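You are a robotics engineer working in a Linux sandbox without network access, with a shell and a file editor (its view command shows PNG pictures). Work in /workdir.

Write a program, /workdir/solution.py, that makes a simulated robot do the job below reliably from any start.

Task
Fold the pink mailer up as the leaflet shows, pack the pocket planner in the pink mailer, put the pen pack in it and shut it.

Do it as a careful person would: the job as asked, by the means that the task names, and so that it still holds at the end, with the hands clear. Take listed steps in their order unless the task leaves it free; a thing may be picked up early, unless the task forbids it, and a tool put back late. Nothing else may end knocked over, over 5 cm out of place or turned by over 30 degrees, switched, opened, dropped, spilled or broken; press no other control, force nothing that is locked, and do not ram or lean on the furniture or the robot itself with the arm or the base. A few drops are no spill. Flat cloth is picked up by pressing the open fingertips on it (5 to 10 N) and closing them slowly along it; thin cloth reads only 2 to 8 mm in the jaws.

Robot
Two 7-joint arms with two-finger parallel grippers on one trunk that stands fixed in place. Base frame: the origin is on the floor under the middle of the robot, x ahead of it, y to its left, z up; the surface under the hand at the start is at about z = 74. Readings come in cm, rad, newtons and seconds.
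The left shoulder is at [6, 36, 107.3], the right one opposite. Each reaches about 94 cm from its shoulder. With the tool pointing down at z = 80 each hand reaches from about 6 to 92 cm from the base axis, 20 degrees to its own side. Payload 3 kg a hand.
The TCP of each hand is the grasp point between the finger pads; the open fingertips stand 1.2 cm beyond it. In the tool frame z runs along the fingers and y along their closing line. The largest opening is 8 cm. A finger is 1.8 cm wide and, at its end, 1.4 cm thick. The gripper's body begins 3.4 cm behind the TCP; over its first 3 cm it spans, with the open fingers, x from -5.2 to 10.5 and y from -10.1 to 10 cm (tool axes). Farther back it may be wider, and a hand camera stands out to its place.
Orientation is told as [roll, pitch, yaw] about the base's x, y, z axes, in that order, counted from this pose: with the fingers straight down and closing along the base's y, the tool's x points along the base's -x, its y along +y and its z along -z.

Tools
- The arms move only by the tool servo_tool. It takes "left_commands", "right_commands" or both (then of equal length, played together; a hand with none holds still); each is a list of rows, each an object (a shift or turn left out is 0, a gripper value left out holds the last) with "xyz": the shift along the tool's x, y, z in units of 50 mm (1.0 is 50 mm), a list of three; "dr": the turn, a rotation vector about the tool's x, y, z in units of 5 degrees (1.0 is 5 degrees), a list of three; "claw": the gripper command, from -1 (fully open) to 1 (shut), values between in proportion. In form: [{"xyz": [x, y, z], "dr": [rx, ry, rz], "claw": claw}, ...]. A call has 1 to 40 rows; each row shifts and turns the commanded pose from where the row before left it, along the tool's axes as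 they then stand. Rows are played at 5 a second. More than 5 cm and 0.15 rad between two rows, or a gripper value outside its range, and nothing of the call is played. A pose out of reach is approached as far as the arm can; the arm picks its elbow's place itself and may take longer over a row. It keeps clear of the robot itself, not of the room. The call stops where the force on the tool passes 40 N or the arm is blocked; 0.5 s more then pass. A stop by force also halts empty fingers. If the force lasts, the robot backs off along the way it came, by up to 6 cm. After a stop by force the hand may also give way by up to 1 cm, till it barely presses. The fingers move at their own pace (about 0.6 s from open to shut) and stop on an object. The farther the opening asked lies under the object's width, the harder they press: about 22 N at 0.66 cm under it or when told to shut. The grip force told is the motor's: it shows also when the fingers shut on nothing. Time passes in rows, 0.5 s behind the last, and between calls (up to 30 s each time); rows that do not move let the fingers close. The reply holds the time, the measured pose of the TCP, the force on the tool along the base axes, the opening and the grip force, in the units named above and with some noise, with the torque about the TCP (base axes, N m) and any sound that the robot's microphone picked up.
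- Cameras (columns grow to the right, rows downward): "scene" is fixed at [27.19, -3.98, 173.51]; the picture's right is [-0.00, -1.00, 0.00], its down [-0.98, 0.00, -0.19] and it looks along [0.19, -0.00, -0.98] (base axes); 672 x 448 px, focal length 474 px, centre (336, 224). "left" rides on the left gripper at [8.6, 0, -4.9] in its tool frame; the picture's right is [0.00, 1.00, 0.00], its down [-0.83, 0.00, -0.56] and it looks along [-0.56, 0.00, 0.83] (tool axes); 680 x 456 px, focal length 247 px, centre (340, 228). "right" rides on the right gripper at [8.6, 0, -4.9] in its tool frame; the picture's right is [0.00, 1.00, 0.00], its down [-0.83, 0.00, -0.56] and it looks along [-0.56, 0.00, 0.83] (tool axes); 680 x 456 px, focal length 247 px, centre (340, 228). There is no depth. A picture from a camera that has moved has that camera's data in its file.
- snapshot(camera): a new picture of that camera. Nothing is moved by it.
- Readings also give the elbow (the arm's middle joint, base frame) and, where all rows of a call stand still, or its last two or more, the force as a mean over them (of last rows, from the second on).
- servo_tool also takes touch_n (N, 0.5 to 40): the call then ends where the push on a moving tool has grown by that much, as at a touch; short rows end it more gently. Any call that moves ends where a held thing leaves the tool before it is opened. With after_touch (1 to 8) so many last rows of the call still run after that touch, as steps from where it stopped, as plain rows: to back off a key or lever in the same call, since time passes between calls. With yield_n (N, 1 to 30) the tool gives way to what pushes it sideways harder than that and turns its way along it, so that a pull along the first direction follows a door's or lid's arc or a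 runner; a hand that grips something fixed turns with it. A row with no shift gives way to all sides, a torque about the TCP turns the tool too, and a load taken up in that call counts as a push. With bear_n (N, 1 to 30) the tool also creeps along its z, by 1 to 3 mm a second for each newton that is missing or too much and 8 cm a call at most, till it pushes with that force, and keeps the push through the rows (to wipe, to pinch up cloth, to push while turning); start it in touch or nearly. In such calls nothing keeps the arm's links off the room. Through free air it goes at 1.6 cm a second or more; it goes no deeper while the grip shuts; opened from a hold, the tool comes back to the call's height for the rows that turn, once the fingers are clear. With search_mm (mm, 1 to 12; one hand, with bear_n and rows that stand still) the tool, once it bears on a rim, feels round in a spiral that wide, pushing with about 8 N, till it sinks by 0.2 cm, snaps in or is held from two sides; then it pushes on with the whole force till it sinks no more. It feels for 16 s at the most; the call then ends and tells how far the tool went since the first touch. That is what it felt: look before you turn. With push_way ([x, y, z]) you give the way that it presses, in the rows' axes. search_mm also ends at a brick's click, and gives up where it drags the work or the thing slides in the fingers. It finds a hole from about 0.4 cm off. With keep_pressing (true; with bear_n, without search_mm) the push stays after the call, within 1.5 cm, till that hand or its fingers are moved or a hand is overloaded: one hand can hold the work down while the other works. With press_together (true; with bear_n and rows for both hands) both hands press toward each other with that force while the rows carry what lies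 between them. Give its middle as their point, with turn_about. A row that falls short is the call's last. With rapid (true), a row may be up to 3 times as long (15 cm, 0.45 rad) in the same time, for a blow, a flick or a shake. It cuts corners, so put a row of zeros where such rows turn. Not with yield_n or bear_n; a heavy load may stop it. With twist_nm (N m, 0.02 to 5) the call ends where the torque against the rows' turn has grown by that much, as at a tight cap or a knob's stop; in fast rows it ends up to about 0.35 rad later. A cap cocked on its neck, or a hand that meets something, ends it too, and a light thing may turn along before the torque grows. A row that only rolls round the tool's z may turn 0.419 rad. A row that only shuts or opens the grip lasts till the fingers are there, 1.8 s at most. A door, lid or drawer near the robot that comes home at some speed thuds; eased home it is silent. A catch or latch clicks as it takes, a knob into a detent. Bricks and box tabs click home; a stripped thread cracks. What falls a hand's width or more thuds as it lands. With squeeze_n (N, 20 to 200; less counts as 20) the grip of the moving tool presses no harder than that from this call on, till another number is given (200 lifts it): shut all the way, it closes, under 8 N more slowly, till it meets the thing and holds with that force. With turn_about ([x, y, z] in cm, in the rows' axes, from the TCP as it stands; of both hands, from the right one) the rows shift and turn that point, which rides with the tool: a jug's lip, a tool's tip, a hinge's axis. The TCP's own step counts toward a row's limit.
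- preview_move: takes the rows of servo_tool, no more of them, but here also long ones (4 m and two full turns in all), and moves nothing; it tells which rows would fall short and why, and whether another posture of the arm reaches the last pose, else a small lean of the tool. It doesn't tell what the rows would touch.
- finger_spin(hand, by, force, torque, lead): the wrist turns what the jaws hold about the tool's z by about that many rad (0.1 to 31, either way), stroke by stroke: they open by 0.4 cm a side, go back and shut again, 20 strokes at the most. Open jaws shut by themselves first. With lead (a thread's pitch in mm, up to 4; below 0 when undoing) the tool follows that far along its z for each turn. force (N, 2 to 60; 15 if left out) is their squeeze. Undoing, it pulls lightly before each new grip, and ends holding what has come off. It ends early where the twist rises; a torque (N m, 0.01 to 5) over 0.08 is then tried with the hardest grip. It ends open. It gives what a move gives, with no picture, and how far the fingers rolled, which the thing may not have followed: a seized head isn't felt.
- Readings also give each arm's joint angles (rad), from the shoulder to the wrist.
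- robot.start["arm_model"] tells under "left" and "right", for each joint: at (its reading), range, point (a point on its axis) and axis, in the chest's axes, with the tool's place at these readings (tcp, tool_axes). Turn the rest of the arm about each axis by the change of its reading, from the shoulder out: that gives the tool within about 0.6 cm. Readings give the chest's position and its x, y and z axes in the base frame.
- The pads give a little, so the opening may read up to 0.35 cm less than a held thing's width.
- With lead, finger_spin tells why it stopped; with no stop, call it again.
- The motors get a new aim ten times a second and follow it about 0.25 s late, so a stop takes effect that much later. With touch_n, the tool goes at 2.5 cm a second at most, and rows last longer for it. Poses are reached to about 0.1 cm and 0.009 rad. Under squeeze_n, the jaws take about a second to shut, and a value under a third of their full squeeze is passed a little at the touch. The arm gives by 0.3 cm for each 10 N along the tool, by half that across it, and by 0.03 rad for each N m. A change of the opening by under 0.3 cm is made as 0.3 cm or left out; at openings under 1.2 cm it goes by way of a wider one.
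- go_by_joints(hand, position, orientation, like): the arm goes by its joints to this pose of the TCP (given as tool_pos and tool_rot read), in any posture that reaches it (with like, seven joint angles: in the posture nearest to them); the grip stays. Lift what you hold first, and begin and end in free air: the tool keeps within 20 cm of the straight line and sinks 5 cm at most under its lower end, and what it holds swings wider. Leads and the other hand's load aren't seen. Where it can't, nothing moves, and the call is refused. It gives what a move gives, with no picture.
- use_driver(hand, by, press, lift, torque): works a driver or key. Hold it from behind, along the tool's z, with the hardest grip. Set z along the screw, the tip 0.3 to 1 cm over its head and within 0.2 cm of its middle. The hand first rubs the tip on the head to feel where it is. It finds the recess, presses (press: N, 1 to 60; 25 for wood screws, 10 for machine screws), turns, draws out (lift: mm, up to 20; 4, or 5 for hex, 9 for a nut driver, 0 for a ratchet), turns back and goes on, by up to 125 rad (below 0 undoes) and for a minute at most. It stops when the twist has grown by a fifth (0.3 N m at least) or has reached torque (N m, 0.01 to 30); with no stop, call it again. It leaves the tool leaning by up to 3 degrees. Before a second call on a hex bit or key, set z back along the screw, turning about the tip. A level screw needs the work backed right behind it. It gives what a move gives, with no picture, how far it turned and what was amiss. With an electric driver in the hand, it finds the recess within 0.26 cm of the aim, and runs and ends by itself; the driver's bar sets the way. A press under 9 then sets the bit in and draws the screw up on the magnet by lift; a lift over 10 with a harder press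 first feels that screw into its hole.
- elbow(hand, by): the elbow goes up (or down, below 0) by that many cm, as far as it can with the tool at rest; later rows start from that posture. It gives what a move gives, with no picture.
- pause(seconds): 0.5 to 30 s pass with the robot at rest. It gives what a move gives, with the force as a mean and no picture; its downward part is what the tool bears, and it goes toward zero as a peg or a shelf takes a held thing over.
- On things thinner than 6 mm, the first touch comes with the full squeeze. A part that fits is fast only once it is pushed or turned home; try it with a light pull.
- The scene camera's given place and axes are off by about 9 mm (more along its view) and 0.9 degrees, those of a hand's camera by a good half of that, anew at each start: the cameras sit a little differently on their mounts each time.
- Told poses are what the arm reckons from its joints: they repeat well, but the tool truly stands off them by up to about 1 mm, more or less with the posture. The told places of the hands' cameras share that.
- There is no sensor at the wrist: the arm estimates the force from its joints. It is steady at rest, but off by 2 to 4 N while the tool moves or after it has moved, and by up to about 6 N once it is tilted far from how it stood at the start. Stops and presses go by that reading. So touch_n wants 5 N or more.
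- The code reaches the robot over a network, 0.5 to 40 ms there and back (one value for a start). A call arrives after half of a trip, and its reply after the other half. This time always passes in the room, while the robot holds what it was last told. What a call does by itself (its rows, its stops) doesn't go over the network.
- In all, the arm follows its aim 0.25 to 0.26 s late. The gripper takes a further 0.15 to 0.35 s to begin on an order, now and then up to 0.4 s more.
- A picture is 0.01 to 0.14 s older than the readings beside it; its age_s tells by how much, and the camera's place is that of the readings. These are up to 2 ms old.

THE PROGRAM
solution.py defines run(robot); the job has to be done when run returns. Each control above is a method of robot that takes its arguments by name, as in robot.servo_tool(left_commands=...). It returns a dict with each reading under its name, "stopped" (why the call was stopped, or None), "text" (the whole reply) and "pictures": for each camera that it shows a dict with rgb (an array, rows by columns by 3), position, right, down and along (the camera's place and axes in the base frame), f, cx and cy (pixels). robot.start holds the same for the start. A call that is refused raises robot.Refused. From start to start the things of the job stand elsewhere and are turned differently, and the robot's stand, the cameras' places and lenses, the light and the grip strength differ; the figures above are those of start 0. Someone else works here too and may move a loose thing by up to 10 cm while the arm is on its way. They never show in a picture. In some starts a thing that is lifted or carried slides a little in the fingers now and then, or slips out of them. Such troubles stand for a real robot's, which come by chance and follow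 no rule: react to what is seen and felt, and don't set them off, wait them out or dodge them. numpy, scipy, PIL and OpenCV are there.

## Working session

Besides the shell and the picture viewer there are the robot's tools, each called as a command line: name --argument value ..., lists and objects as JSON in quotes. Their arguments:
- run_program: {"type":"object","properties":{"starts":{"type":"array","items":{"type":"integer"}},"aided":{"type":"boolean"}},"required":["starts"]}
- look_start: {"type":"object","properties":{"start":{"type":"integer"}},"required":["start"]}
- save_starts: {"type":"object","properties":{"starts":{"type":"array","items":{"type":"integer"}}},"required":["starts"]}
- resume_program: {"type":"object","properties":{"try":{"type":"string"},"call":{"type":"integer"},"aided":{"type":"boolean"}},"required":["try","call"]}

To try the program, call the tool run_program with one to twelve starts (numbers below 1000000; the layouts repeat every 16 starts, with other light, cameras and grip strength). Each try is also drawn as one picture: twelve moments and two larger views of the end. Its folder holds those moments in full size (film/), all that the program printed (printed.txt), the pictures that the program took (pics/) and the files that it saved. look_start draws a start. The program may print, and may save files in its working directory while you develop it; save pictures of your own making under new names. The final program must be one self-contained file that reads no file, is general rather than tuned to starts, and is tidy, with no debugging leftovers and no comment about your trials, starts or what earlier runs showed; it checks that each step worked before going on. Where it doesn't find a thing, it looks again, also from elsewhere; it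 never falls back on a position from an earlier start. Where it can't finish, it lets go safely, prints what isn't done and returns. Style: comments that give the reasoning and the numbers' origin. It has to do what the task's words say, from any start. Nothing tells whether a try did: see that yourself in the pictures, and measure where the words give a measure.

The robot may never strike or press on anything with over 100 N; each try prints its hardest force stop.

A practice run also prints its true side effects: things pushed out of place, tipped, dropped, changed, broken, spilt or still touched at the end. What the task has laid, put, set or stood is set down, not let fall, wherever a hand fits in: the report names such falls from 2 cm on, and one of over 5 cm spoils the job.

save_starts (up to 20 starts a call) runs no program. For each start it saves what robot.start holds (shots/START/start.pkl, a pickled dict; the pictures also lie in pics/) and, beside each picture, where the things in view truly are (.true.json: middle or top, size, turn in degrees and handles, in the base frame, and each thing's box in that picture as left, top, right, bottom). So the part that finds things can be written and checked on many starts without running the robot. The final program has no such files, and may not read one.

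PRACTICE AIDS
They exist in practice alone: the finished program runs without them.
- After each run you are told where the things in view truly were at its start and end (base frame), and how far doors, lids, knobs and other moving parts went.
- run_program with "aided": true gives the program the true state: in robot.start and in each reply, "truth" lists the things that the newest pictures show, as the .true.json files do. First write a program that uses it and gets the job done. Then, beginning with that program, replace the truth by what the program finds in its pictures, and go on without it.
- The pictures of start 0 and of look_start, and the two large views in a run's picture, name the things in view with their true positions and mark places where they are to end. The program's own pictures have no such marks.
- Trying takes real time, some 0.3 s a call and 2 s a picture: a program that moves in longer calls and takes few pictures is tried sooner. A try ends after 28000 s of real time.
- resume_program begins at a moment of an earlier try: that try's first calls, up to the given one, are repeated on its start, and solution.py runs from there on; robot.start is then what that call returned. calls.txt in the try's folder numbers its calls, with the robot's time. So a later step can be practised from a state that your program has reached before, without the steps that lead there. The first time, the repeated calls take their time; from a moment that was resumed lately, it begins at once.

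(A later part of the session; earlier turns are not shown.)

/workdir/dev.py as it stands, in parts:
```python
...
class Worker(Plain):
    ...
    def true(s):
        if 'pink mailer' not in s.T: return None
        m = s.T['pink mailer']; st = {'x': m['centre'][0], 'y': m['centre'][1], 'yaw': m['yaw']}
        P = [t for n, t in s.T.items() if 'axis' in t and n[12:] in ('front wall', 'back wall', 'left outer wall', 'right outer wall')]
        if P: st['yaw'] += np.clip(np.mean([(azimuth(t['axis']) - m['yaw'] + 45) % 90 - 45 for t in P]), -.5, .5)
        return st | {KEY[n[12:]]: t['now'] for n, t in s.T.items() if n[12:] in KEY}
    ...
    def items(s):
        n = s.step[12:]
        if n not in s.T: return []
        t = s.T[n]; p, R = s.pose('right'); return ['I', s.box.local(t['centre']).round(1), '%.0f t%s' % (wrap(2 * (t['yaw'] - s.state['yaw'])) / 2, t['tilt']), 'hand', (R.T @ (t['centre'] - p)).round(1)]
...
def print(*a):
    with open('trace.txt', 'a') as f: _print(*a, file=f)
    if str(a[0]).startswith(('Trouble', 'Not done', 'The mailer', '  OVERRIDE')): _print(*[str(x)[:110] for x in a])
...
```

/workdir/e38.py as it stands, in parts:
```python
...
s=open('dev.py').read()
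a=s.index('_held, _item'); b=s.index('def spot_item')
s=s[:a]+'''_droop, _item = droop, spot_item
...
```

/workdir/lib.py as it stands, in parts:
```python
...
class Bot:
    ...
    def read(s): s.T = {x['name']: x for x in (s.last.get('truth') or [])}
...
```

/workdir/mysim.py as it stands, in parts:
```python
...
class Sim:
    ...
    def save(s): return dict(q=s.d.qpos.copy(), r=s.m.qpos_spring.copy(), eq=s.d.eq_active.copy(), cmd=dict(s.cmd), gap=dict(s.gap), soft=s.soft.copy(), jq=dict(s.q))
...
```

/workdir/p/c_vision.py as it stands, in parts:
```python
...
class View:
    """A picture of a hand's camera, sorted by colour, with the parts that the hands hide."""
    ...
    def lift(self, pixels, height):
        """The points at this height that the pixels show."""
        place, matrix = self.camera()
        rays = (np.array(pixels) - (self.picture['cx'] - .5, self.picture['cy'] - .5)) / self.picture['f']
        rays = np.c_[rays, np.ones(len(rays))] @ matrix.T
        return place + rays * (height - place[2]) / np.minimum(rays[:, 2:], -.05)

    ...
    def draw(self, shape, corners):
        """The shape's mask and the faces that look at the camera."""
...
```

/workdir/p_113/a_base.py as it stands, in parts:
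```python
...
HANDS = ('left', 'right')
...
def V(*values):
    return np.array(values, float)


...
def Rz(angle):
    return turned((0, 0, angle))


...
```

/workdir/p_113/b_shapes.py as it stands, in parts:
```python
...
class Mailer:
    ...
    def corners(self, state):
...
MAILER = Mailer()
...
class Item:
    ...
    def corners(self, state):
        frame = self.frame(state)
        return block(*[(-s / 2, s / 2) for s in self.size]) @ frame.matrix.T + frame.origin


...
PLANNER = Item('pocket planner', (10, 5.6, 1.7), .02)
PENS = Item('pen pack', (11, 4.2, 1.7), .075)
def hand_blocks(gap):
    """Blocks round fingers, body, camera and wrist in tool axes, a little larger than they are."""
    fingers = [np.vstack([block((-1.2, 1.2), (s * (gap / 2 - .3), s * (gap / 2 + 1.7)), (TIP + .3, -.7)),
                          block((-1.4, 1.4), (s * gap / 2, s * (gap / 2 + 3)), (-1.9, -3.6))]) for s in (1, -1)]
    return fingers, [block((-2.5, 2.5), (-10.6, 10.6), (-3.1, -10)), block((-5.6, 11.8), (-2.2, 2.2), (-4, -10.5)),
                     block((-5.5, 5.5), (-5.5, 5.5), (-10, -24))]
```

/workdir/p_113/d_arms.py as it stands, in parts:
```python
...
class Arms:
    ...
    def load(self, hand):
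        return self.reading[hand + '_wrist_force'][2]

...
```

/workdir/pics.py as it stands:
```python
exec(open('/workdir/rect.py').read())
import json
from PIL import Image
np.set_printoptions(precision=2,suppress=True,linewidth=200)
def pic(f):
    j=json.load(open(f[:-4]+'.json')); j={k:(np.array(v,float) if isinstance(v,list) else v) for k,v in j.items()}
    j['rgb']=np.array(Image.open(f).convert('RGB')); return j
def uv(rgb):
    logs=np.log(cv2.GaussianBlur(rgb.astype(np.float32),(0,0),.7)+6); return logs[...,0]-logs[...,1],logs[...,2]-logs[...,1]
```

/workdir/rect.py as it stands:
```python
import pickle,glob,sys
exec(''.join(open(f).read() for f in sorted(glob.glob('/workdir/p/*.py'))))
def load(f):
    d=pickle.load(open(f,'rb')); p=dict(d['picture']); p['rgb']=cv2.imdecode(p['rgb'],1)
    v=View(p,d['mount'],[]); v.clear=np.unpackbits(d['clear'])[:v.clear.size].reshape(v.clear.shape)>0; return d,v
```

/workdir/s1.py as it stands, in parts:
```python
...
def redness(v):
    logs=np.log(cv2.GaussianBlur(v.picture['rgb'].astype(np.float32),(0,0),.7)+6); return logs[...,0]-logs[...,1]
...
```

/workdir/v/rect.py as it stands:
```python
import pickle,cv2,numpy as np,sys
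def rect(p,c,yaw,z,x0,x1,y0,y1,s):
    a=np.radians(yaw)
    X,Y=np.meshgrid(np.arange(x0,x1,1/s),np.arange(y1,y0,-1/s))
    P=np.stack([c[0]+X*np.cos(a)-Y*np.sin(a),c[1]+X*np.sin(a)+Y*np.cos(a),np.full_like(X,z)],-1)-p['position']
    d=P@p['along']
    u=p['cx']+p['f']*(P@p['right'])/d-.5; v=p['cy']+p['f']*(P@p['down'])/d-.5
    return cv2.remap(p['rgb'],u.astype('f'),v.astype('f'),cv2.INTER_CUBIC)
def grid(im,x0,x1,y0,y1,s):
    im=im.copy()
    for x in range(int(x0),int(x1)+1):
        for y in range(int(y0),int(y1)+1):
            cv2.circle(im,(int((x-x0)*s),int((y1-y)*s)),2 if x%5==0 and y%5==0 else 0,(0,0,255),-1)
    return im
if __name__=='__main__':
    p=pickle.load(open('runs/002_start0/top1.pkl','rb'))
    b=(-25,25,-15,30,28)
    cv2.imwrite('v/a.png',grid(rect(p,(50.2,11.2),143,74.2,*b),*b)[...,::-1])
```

save_starts --starts '[1040,1041,1042,1043,1044,1045,1046,1047,1048,1049,1050,1051,1052,1053,1054,1055,1056,1057,1058,1059]'

```text
shots/1040: start.pkl, pics/000_scene.true.json, pics/000_right.true.json, pics/000_left.true.json
shots/1041: start.pkl, pics/000_scene.true.json, pics/000_right.true.json, pics/000_left.true.json
shots/1042: start.pkl, pics/000_scene.true.json, pics/000_right.true.json, pics/000_left.true.json
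shots/1043: start.pkl, pics/000_scene.true.json, pics/000_right.true.json, pics/000_left.true.json
shots/1044: start.pkl, pics/000_scene.true.json, pics/000_right.true.json, pics/000_left.true.json
shots/1045: start.pkl, pics/000_scene.true.json, pics/000_right.true.json, pics/000_left.true.json
shots/1046: start.pkl, pics/000_scene.true.json, pics/000_right.true.json, pics/000_left.true.json
shots/1047: start.pkl, pics/000_scene.true.json, pics/000_right.true.json, pics/000_left.true.json
shots/1048: start.pkl, pics/000_scene.true.json, pics/000_right.true.json, pics/000_left.true.json
shots/1049: start.pkl, pics/000_scene.true.json, pics/000_right.true.json, pics/000_left.true.json
shots/1050: start.pkl, pics/000_scene.true.json, pics/000_right.true.json, pics/000_left.true.json
shots/1051: start.pkl, pics/000_scene.true.json, pics/000_right.true.json, pics/000_left.true.json
shots/1052: start.pkl, pics/000_scene.true.json, pics/000_right.true.json, pics/000_left.true.json
shots/1053: start.pkl, pics/000_scene.true.json, pics/000_right.true.json, pics/000_left.true.json
shots/1054: start.pkl, pics/000_scene.true.json, pics/000_right.true.json, pics/000_left.true.json
shots/1055: start.pkl, pics/000_scene.true.json, pics/000_right.true.json, pics/000_left.true.json
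shots/1056: start.pkl, pics/000_scene.true.json, pics/000_right.true.json, pics/000_left.true.json
shots/1057: start.pkl, pics/000_scene.true.json, pics/000_right.true.json, pics/000_left.true.json
shots/1058: start.pkl, pics/000_scene.true.json, pics/000_right.true.json, pics/000_left.true.json
shots/1059: start.pkl, pics/000_scene.true.json, pics/000_right.true.json, pics/000_left.true.json
```

save_starts --starts '[1060,1061,1062,1063,1064,1065,1066,1067,1068,1069,1070,1071,1072,1073,1074,1075,1076,1077,1078,1079]'

```text
shots/1060: start.pkl, pics/000_scene.true.json, pics/000_right.true.json, pics/000_left.true.json
shots/1061: start.pkl, pics/000_scene.true.json, pics/000_right.true.json, pics/000_left.true.json
shots/1062: start.pkl, pics/000_scene.true.json, pics/000_right.true.json, pics/000_left.true.json
shots/1063: start.pkl, pics/000_scene.true.json, pics/000_right.true.json, pics/000_left.true.json
shots/1064: start.pkl, pics/000_scene.true.json, pics/000_right.true.json, pics/000_left.true.json
shots/1065: start.pkl, pics/000_scene.true.json, pics/000_right.true.json, pics/000_left.true.json
shots/1066: start.pkl, pics/000_scene.true.json, pics/000_right.true.json, pics/000_left.true.json
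shots/1067: start.pkl, pics/000_scene.true.json, pics/000_right.true.json, pics/000_left.true.json
shots/1068: start.pkl, pics/000_scene.true.json, pics/000_right.true.json, pics/000_left.true.json
shots/1069: start.pkl, pics/000_scene.true.json, pics/000_right.true.json, pics/000_left.true.json
shots/1070: start.pkl, pics/000_scene.true.json, pics/000_right.true.json, pics/000_left.true.json
shots/1071: start.pkl, pics/000_scene.true.json, pics/000_right.true.json, pics/000_left.true.json
shots/1072: start.pkl, pics/000_scene.true.json, pics/000_right.true.json, pics/000_left.true.json
shots/1073: start.pkl, pics/000_scene.true.json, pics/000_right.true.json, pics/000_left.true.json
shots/1074: start.pkl, pics/000_scene.true.json, pics/000_right.true.json, pics/000_left.true.json
shots/1075: start.pkl, pics/000_scene.true.json, pics/000_right.true.json, pics/000_left.true.json
shots/1076: start.pkl, pics/000_scene.true.json, pics/000_right.true.json, pics/000_left.true.json
shots/1077: start.pkl, pics/000_scene.true.json, pics/000_right.true.json, pics/000_left.true.json
shots/1078: start.pkl, pics/000_scene.true.json, pics/000_right.true.json, pics/000_left.true.json
shots/1079: start.pkl, pics/000_scene.true.json, pics/000_right.true.json, pics/000_left.true.json
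```

save_starts --starts '[1080,1081,1082,1083,1084,1085,1086,1087,1088,1089,1090,1091,1092,1093,1094,1095,1096,1097,1098,218]'

```text
shots/1080: start.pkl, pics/000_scene.true.json, pics/000_right.true.json, pics/000_left.true.json
shots/1081: start.pkl, pics/000_scene.true.json, pics/000_right.true.json, pics/000_left.true.json
shots/1082: start.pkl, pics/000_scene.true.json, pics/000_right.true.json, pics/000_left.true.json
shots/1083: start.pkl, pics/000_scene.true.json, pics/000_right.true.json, pics/000_left.true.json
shots/1084: start.pkl, pics/000_scene.true.json, pics/000_right.true.json, pics/000_left.true.json
shots/1085: start.pkl, pics/000_scene.true.json, pics/000_right.true.json, pics/000_left.true.json
shots/1086: start.pkl, pics/000_scene.true.json, pics/000_right.true.json, pics/000_left.true.json
shots/1087: start.pkl, pics/000_scene.true.json, pics/000_right.true.json, pics/000_left.true.json
shots/1088: start.pkl, pics/000_scene.true.json, pics/000_right.true.json, pics/000_left.true.json
shots/1089: start.pkl, pics/000_scene.true.json, pics/000_right.true.json, pics/000_left.true.json
shots/1090: start.pkl, pics/000_scene.true.json, pics/000_right.true.json, pics/000_left.true.json
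shots/1091: start.pkl, pics/000_scene.true.json, pics/000_right.true.json, pics/000_left.true.json
shots/1092: start.pkl, pics/000_scene.true.json, pics/000_right.true.json, pics/000_left.true.json
shots/1093: start.pkl, pics/000_scene.true.json, pics/000_right.true.json, pics/000_left.true.json
shots/1094: start.pkl, pics/000_scene.true.json, pics/000_right.true.json, pics/000_left.true.json
shots/1095: start.pkl, pics/000_scene.true.json, pics/000_right.true.json, pics/000_left.true.json
shots/1096: start.pkl, pics/000_scene.true.json, pics/000_right.true.json, pics/000_left.true.json
shots/1097: start.pkl, pics/000_scene.true.json, pics/000_right.true.json, pics/000_left.true.json
shots/1098: start.pkl, pics/000_scene.true.json, pics/000_right.true.json, pics/000_left.true.json
shots/218: start.pkl, pics/000_scene.true.json, pics/000_right.true.json, pics/000_left.true.json
```

```bash
cd /workdir; head -c 700 shots/1000/pics/000_right.true.json; cat > t24.py <<'E'
exec(open('pics.py').read())
out=[]
for d in sorted(glob.glob('shots/*'),key=lambda s:int(s[6:])):
  T={}
  for c in ('scene','left','right'):
    j=json.load(open(d+'/pics/000_%s.true.json'%c)); j=j if isinstance(j,list) else j.get('things',j)
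    T.update({t['name']:t for t in j})
  m=T.get('pink mailer')
  if not m: print('no',d); continue
  st=dict(x=m['centre'][0],y=m['centre'][1],yaw=m['yaw'])
  for h in HANDS:
    p=pic(d+'/pics/000_%s.png'%h); u,v=uv(p['rgb'])
    tool=V(*[p[k] for k in ('right','down','along')]).T@V((0,1,0),(-.83,0,-.56),(-.56,0,.83)); place=p['position']-tool@V(8.6,0,-4.9)
    w=View(p,np.zeros(6),[c@tool.T+place for c in hand_blocks(8)[0]]); w.clear[415:]=0
    pink=w.draw(MAILER,MAILER.corners(st))[0]
    ys,xs=np.indices(u.shape); P=w.lift(np.c_[xs.ravel(),ys.ravel()],74).reshape(*u.shape,3)
    tr=T['order tray']; L=(P-tr['centre'])@Rz(tr['yaw']); tray=(np.abs(L[...,:2])<(7,9.5)).all(-1)
    table=(np.abs(P[...,0]-56)<14)&(np.abs(P[...,1])<40)&~ndimage.binary_dilation(pink,iterations=15)&(np.linalg.norm(L,axis=-1)>17)
    M=dict(table=table,pink=ndimage.binary_erosion(pink,iterations=12))
    for it in (PLANNER,PENS):
        t=T.get(it.name)
        if t:
            k=w.draw(it,it.corners(dict(zip('xyz',t['centre']),yaw=t['yaw'])))[0]; M[it.name]=ndimage.binary_erosion(k,iterations=7); tray&=~ndimage.binary_dilation(k,iterations=18)
    M['tray']=tray
    r={k:(np.median(u[a&w.clear]),np.median(v[a&w.clear]),*np.median(p['rgb'][a&w.clear],0)) for k,a in M.items() if (a&w.clear).sum()>150}
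    out.append((int(d[6:]),h,r,st,T))
pickle.dump(out,open('casts.pkl','wb'))
q=[0,2,16,50,84,98,100]
A=np.array([r['table'] for _,_,r,*_ in out if 'table' in r]); print(len(A),'table\n',np.percentile(A,q,axis=0).T)
for k in ('pink','pocket planner','pen pack','tray'):
    B=np.array([V(*r[k][:2])-r['table'][:2]+(.21,-.36) for _,_,r,*_ in out if k in r and 'table' in r]); print(k,len(B),'\n',np.percentile(B,q,axis=0).T)
print(sorted([(round(float(r['table'][0]),2),round(float(r['table'][1]),2),s,h[0]) for s,h,r,*_ in out if 'table' in r])[:14])
E
python t24.py
```

```text
{"time_s": 0.0, "things": [{"name": "pink mailer", "centre": [53.4, 9.1, 74.1], "size": [17.6, 10.8, 0.3], "yaw": -74.0, "tilt": 0, "foot_top_z": [74.0, 74.3], "box": [546, 19, 680, 139]}, {"name": "pocket planner", "centre": [50.3, -33.4, 75.2], "size": [10.0, 5.6, 1.7], "yaw": -86.0, "tilt": 0, "foot_top_z": [74.4, 76.1], "box": [256, 14, 345, 77]}, {"name": "pink mailer inside", "top": [53.8, 9.2, 74.3], "size": [13.2, 8.1], "yaw": -74.0}, {"name": "pen pack", "centre": [60.1, -33.1, 75.2], "size": [11.0, 4.2, 1.7], "yaw": -91.0, "tilt": 0, "foot_top_z": [74.4, 76.1], "box": [269, 114, 349, 149]}, {"name": "pink mailer left back ear", "centre": [58.3, 21.8, 74.1], "handles": [[57.4, 23.4,Traceback (most recent call last):
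  File "/workdir/t24.py", line 17, in <module>
    tr=T['order tray']; L=(P-tr['centre'])@Rz(tr['yaw']); tray=(np.abs(L[...,:2])<(7,9.5)).all(-1)
       ~^^^^^^^^^^^^^^
KeyError: 'order tray'
```

```bash
cd /workdir; python - <<'E'
s=open('t24.py').read()
s=s.replace("tr=T['order tray'];","tr=T.get('order tray') or dict(centre=(V(*T['pen pack']['centre'])+T['pocket planner']['centre'])/2-(0,0,.7),yaw=T['pen pack']['yaw']+3);")
open('t24.py','w').write(s)
E
python t24.py
```

```text
232 table
 [[  0.     0.13   0.18   0.2    0.24   0.28   0.31]
 [ -0.49  -0.45  -0.39  -0.34  -0.29  -0.24  -0.21]
 [140.   153.24 173.   196.   217.04 253.38 255.  ]
 [106.   118.62 139.   160.   177.   208.   254.  ]
 [ 62.    81.62  93.   112.   130.   148.76 199.  ]]
pink 231 
 [[ 0.13  0.23  0.27  0.29  0.3   0.31  0.32]
 [-0.08 -0.03 -0.    0.02  0.08  0.09  0.1 ]]
pocket planner 146 
 [[-0.07 -0.06 -0.05 -0.04 -0.03 -0.01  0.1 ]
 [-0.36 -0.34 -0.31 -0.28 -0.23 -0.21 -0.2 ]]
pen pack 176 
 [[-0.04  0.01  0.04  0.05  0.06  0.07  0.21]
 [-0.2  -0.18 -0.15 -0.13 -0.08 -0.05 -0.03]]
tray 195 
 [[ 0.13  0.14  0.15  0.16  0.18  0.22  0.25]
 [-0.44 -0.42 -0.38 -0.34 -0.3  -0.27 -0.24]]
[(0.0, -0.24, 1013, 'l'), (0.01, -0.21, 218, 'l'), (0.12, -0.25, 1048, 'r'), (0.12, -0.22, 1014, 'r'), (0.12, -0.21, 1027, 'r'), (0.13, -0.32, 1043, 'r'), (0.13, -0.22, 12, 'r'), (0.14, -0.33, 1091, 'r'), (0.14, -0.3, 1094, 'r'), (0.15, -0.33, 1034, 'l'), (0.15, -0.32, 1086, 'r'), (0.15, -0.31, 1035, 'r'), (0.15, -0.28, 1073, 'r'), (0.16, -0.34, 1031, 'r')]
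```

```bash
cd /workdir; cat > t25.py <<'E'
exec(open('pics.py').read())
from PIL import ImageDraw
out=pickle.load(open('casts.pkl','rb')); sel=[]
for s,h,r,*_ in out:
    t=V(*r['table']); d={k:V(*r[k][:2])-t[:2]+(.21,-.36) for k in r}
    if t[0]<.1 or t[0]>.29 or t[2]>248 or d.get('pink',[1])[0]<.23 or d.get('pen pack',[0])[0]>.075 or d.get('pocket planner',[-1])[0]>0 or t[2]<150:
        print(s,h,t,{k[:6]:d[k] for k in d if k!='table'}); sel.append((s,h))
S=Image.new('RGB',(340*5,228*((len(sel)+4)//5)))
for i,(s,h) in enumerate(sel):
    im=Image.open(f'shots/{s}/pics/000_{h}.png').resize((340,228)); ImageDraw.Draw(im).text((3,3),f'{s} {h}',fill=(0,0,255)); S.paste(im,(i%5*340,i//5*228))
S.save('v/a.png')
E
python t25.py
```

```text
3 left [  0.2   -0.38 140.   114.    76.  ] {'pink': array([0.26, 0.08])}
218 left [  0.01  -0.21 166.   165.   133.  ] {'pink': array([0.3 , 0.02]), 'pocket': array([-0.05, -0.3 ]), 'pen pa': array([ 0.06, -0.14]), 'tray': array([ 0.18, -0.38])}
1009 right [  0.2   -0.29 254.   208.   153.  ] {'pink': array([ 0.22, -0.01]), 'pocket': array([-0.03, -0.28]), 'pen pa': array([ 0.02, -0.16]), 'tray': array([ 0.16, -0.33])}
1013 left [  0.    -0.24 255.   254.   199.  ] {'pink': array([ 0.25, -0.08]), 'pocket': array([ 0.1 , -0.29]), 'pen pa': array([ 0.21, -0.13]), 'tray': array([ 0.24, -0.39])}
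1015 right [  0.25  -0.36 228.   175.   119.  ] {'pink': array([0.13, 0.03]), 'pocket': array([-0.04, -0.25]), 'pen pa': array([-0.04, -0.03]), 'tray': array([ 0.15, -0.31])}
1018 right [  0.19  -0.35 254.   208.   145.  ] {'pink': array([ 0.2, -0. ]), 'pocket': array([-0.03, -0.31]), 'pen pa': array([ 0.07, -0.16]), 'tray': array([ 0.17, -0.37])}
1021 right [  0.22  -0.32 234.   186.   133.  ] {'pink': array([ 0.3 , -0.05]), 'pocket': array([-0.01, -0.35]), 'pen pa': array([ 0.08, -0.2 ]), 'tray': array([ 0.19, -0.41])}
1026 left [  0.18  -0.35 255.   212.   148.  ] {'pink': array([0.27, 0.01])}
1032 left [  0.18  -0.33 253.   211.   150.  ] {'pink': array([0.32, 0.  ]), 'tray': array([ 0.24, -0.42])}
1046 left [  0.18  -0.31 143.   119.    85.  ] {'pink': array([0.28, 0.07]), 'pen pa': array([ 0.04, -0.08]), 'tray': array([ 0.15, -0.32])}
1061 right [  0.3   -0.39 225.   166.   113.  ] {'pink': array([0.29, 0.03]), 'pocket': array([-0.04, -0.25]), 'pen pa': array([ 0.04, -0.11]), 'tray': array([ 0.15, -0.29])}
1063 left [  0.31  -0.49 147.   106.    62.  ] {'pink': array([0.27, 0.1 ]), 'pocket': array([-0.05, -0.22]), 'pen pa': array([ 0.01, -0.05]), 'tray': array([ 0.16, -0.31])}
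1064 left [  0.19  -0.27 143.   118.    89.  ] {'pink': array([0.31, 0.  ])}
1071 left [  0.18  -0.32 199.   165.   118.  ] {'pink': array([ 0.31, -0.01]), 'pocket': array([-0.03, -0.33]), 'pen pa': array([ 0.08, -0.18]), 'tray': array([ 0.2 , -0.42])}
1084 left [  0.17  -0.36 255.   214.   148.  ] {'pink': array([0.23, 0.04]), 'pocket': array([ 0.04, -0.25]), 'pen pa': array([ 0.05, -0.11]), 'tray': array([ 0.25, -0.36])}
1089 left [  0.3   -0.44 196.   144.    91.  ] {'pink': array([0.28, 0.07]), 'pocket': array([-0.05, -0.25]), 'pen pa': array([ 0.04, -0.09]), 'tray': array([ 0.16, -0.33])}
1092 left [  0.3   -0.47 199.   146.    89.  ] {'pink': array([0.28, 0.07]), 'tray': array([ 0.17, -0.34])}
1092 right [  0.21  -0.34 253.   205.   145.  ] {'pink': array([ 0.21, -0.01]), 'pocket': array([-0.02, -0.31]), 'pen pa': array([ 0.02, -0.16]), 'tray': array([ 0.18, -0.38])}
```

View /workdir/v/a.png

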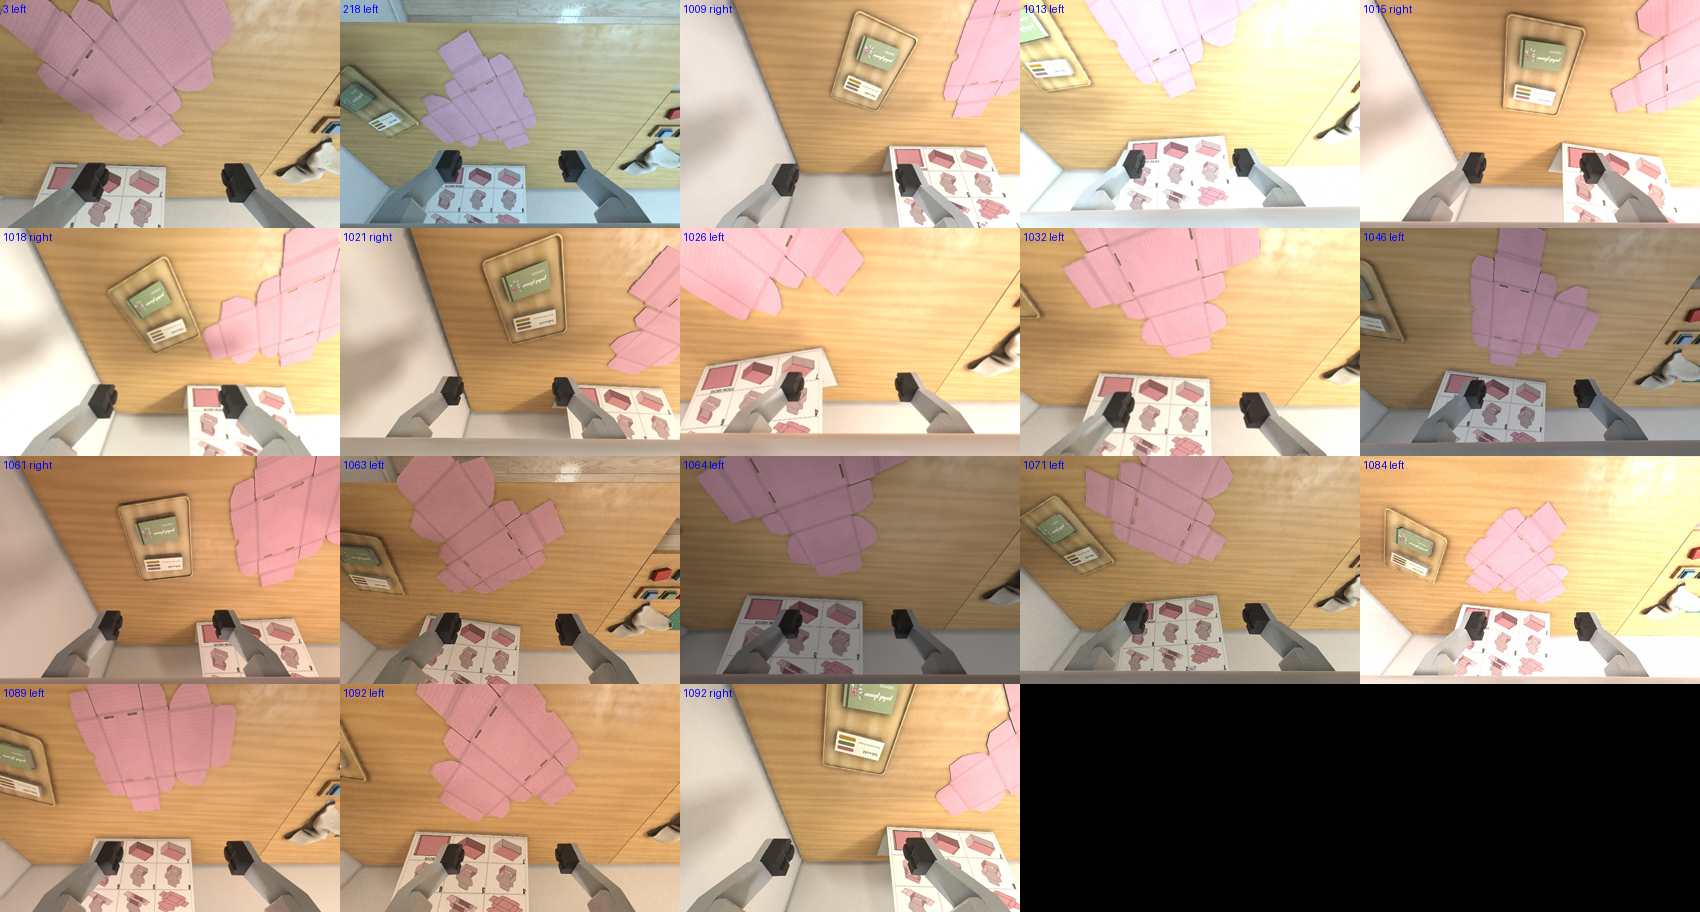

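```bash
cd /workdir; grep -h "depth" runs/11[0-3]*/trace.txt | sed 's/.*depth/depth/' | cut -c1-28 | sort | uniq | awk '{print $2}' | tr '\n' ' '; cat > t26.py <<'E'
exec(open('pics.py').read())
fs=sorted(glob.glob('runs/115_start219/pics/*right.png'))[-9:-4]; print(fs)
ims=[]
for f in fs[-3::2]:
    p=pic(f); v=View(p,np.zeros(6),[]); o=p['rgb'].copy(); o[v.redness<.075]=(0,0,255)
    ims.append(np.hstack([p['rgb'][60:300,220:480],o[60:300,220:480]])); print(np.percentile(v.redness[185:215,325:345],[10,50,90]))
Image.fromarray(np.hstack(ims)).resize((1560,360)).save('v/a.png')
E
python t26.py
```

```text
76.5 76.5 76.5 78.0 79.0 86.5 87.0 87.0 88.5 89.5 89.5 89.5 89.5 90.0 90.0 93.5 93.5 93.5 96.0 96.0 96.0 96.0 ['runs/115_start219/pics/460_right.png', 'runs/115_start219/pics/467_right.png', 'runs/115_start219/pics/475_right.png', 'runs/115_start219/pics/479_right.png', 'runs/115_start219/pics/482_right.png']
[-0.03  0.05  0.07]
[-0.02  0.05  0.06]
```

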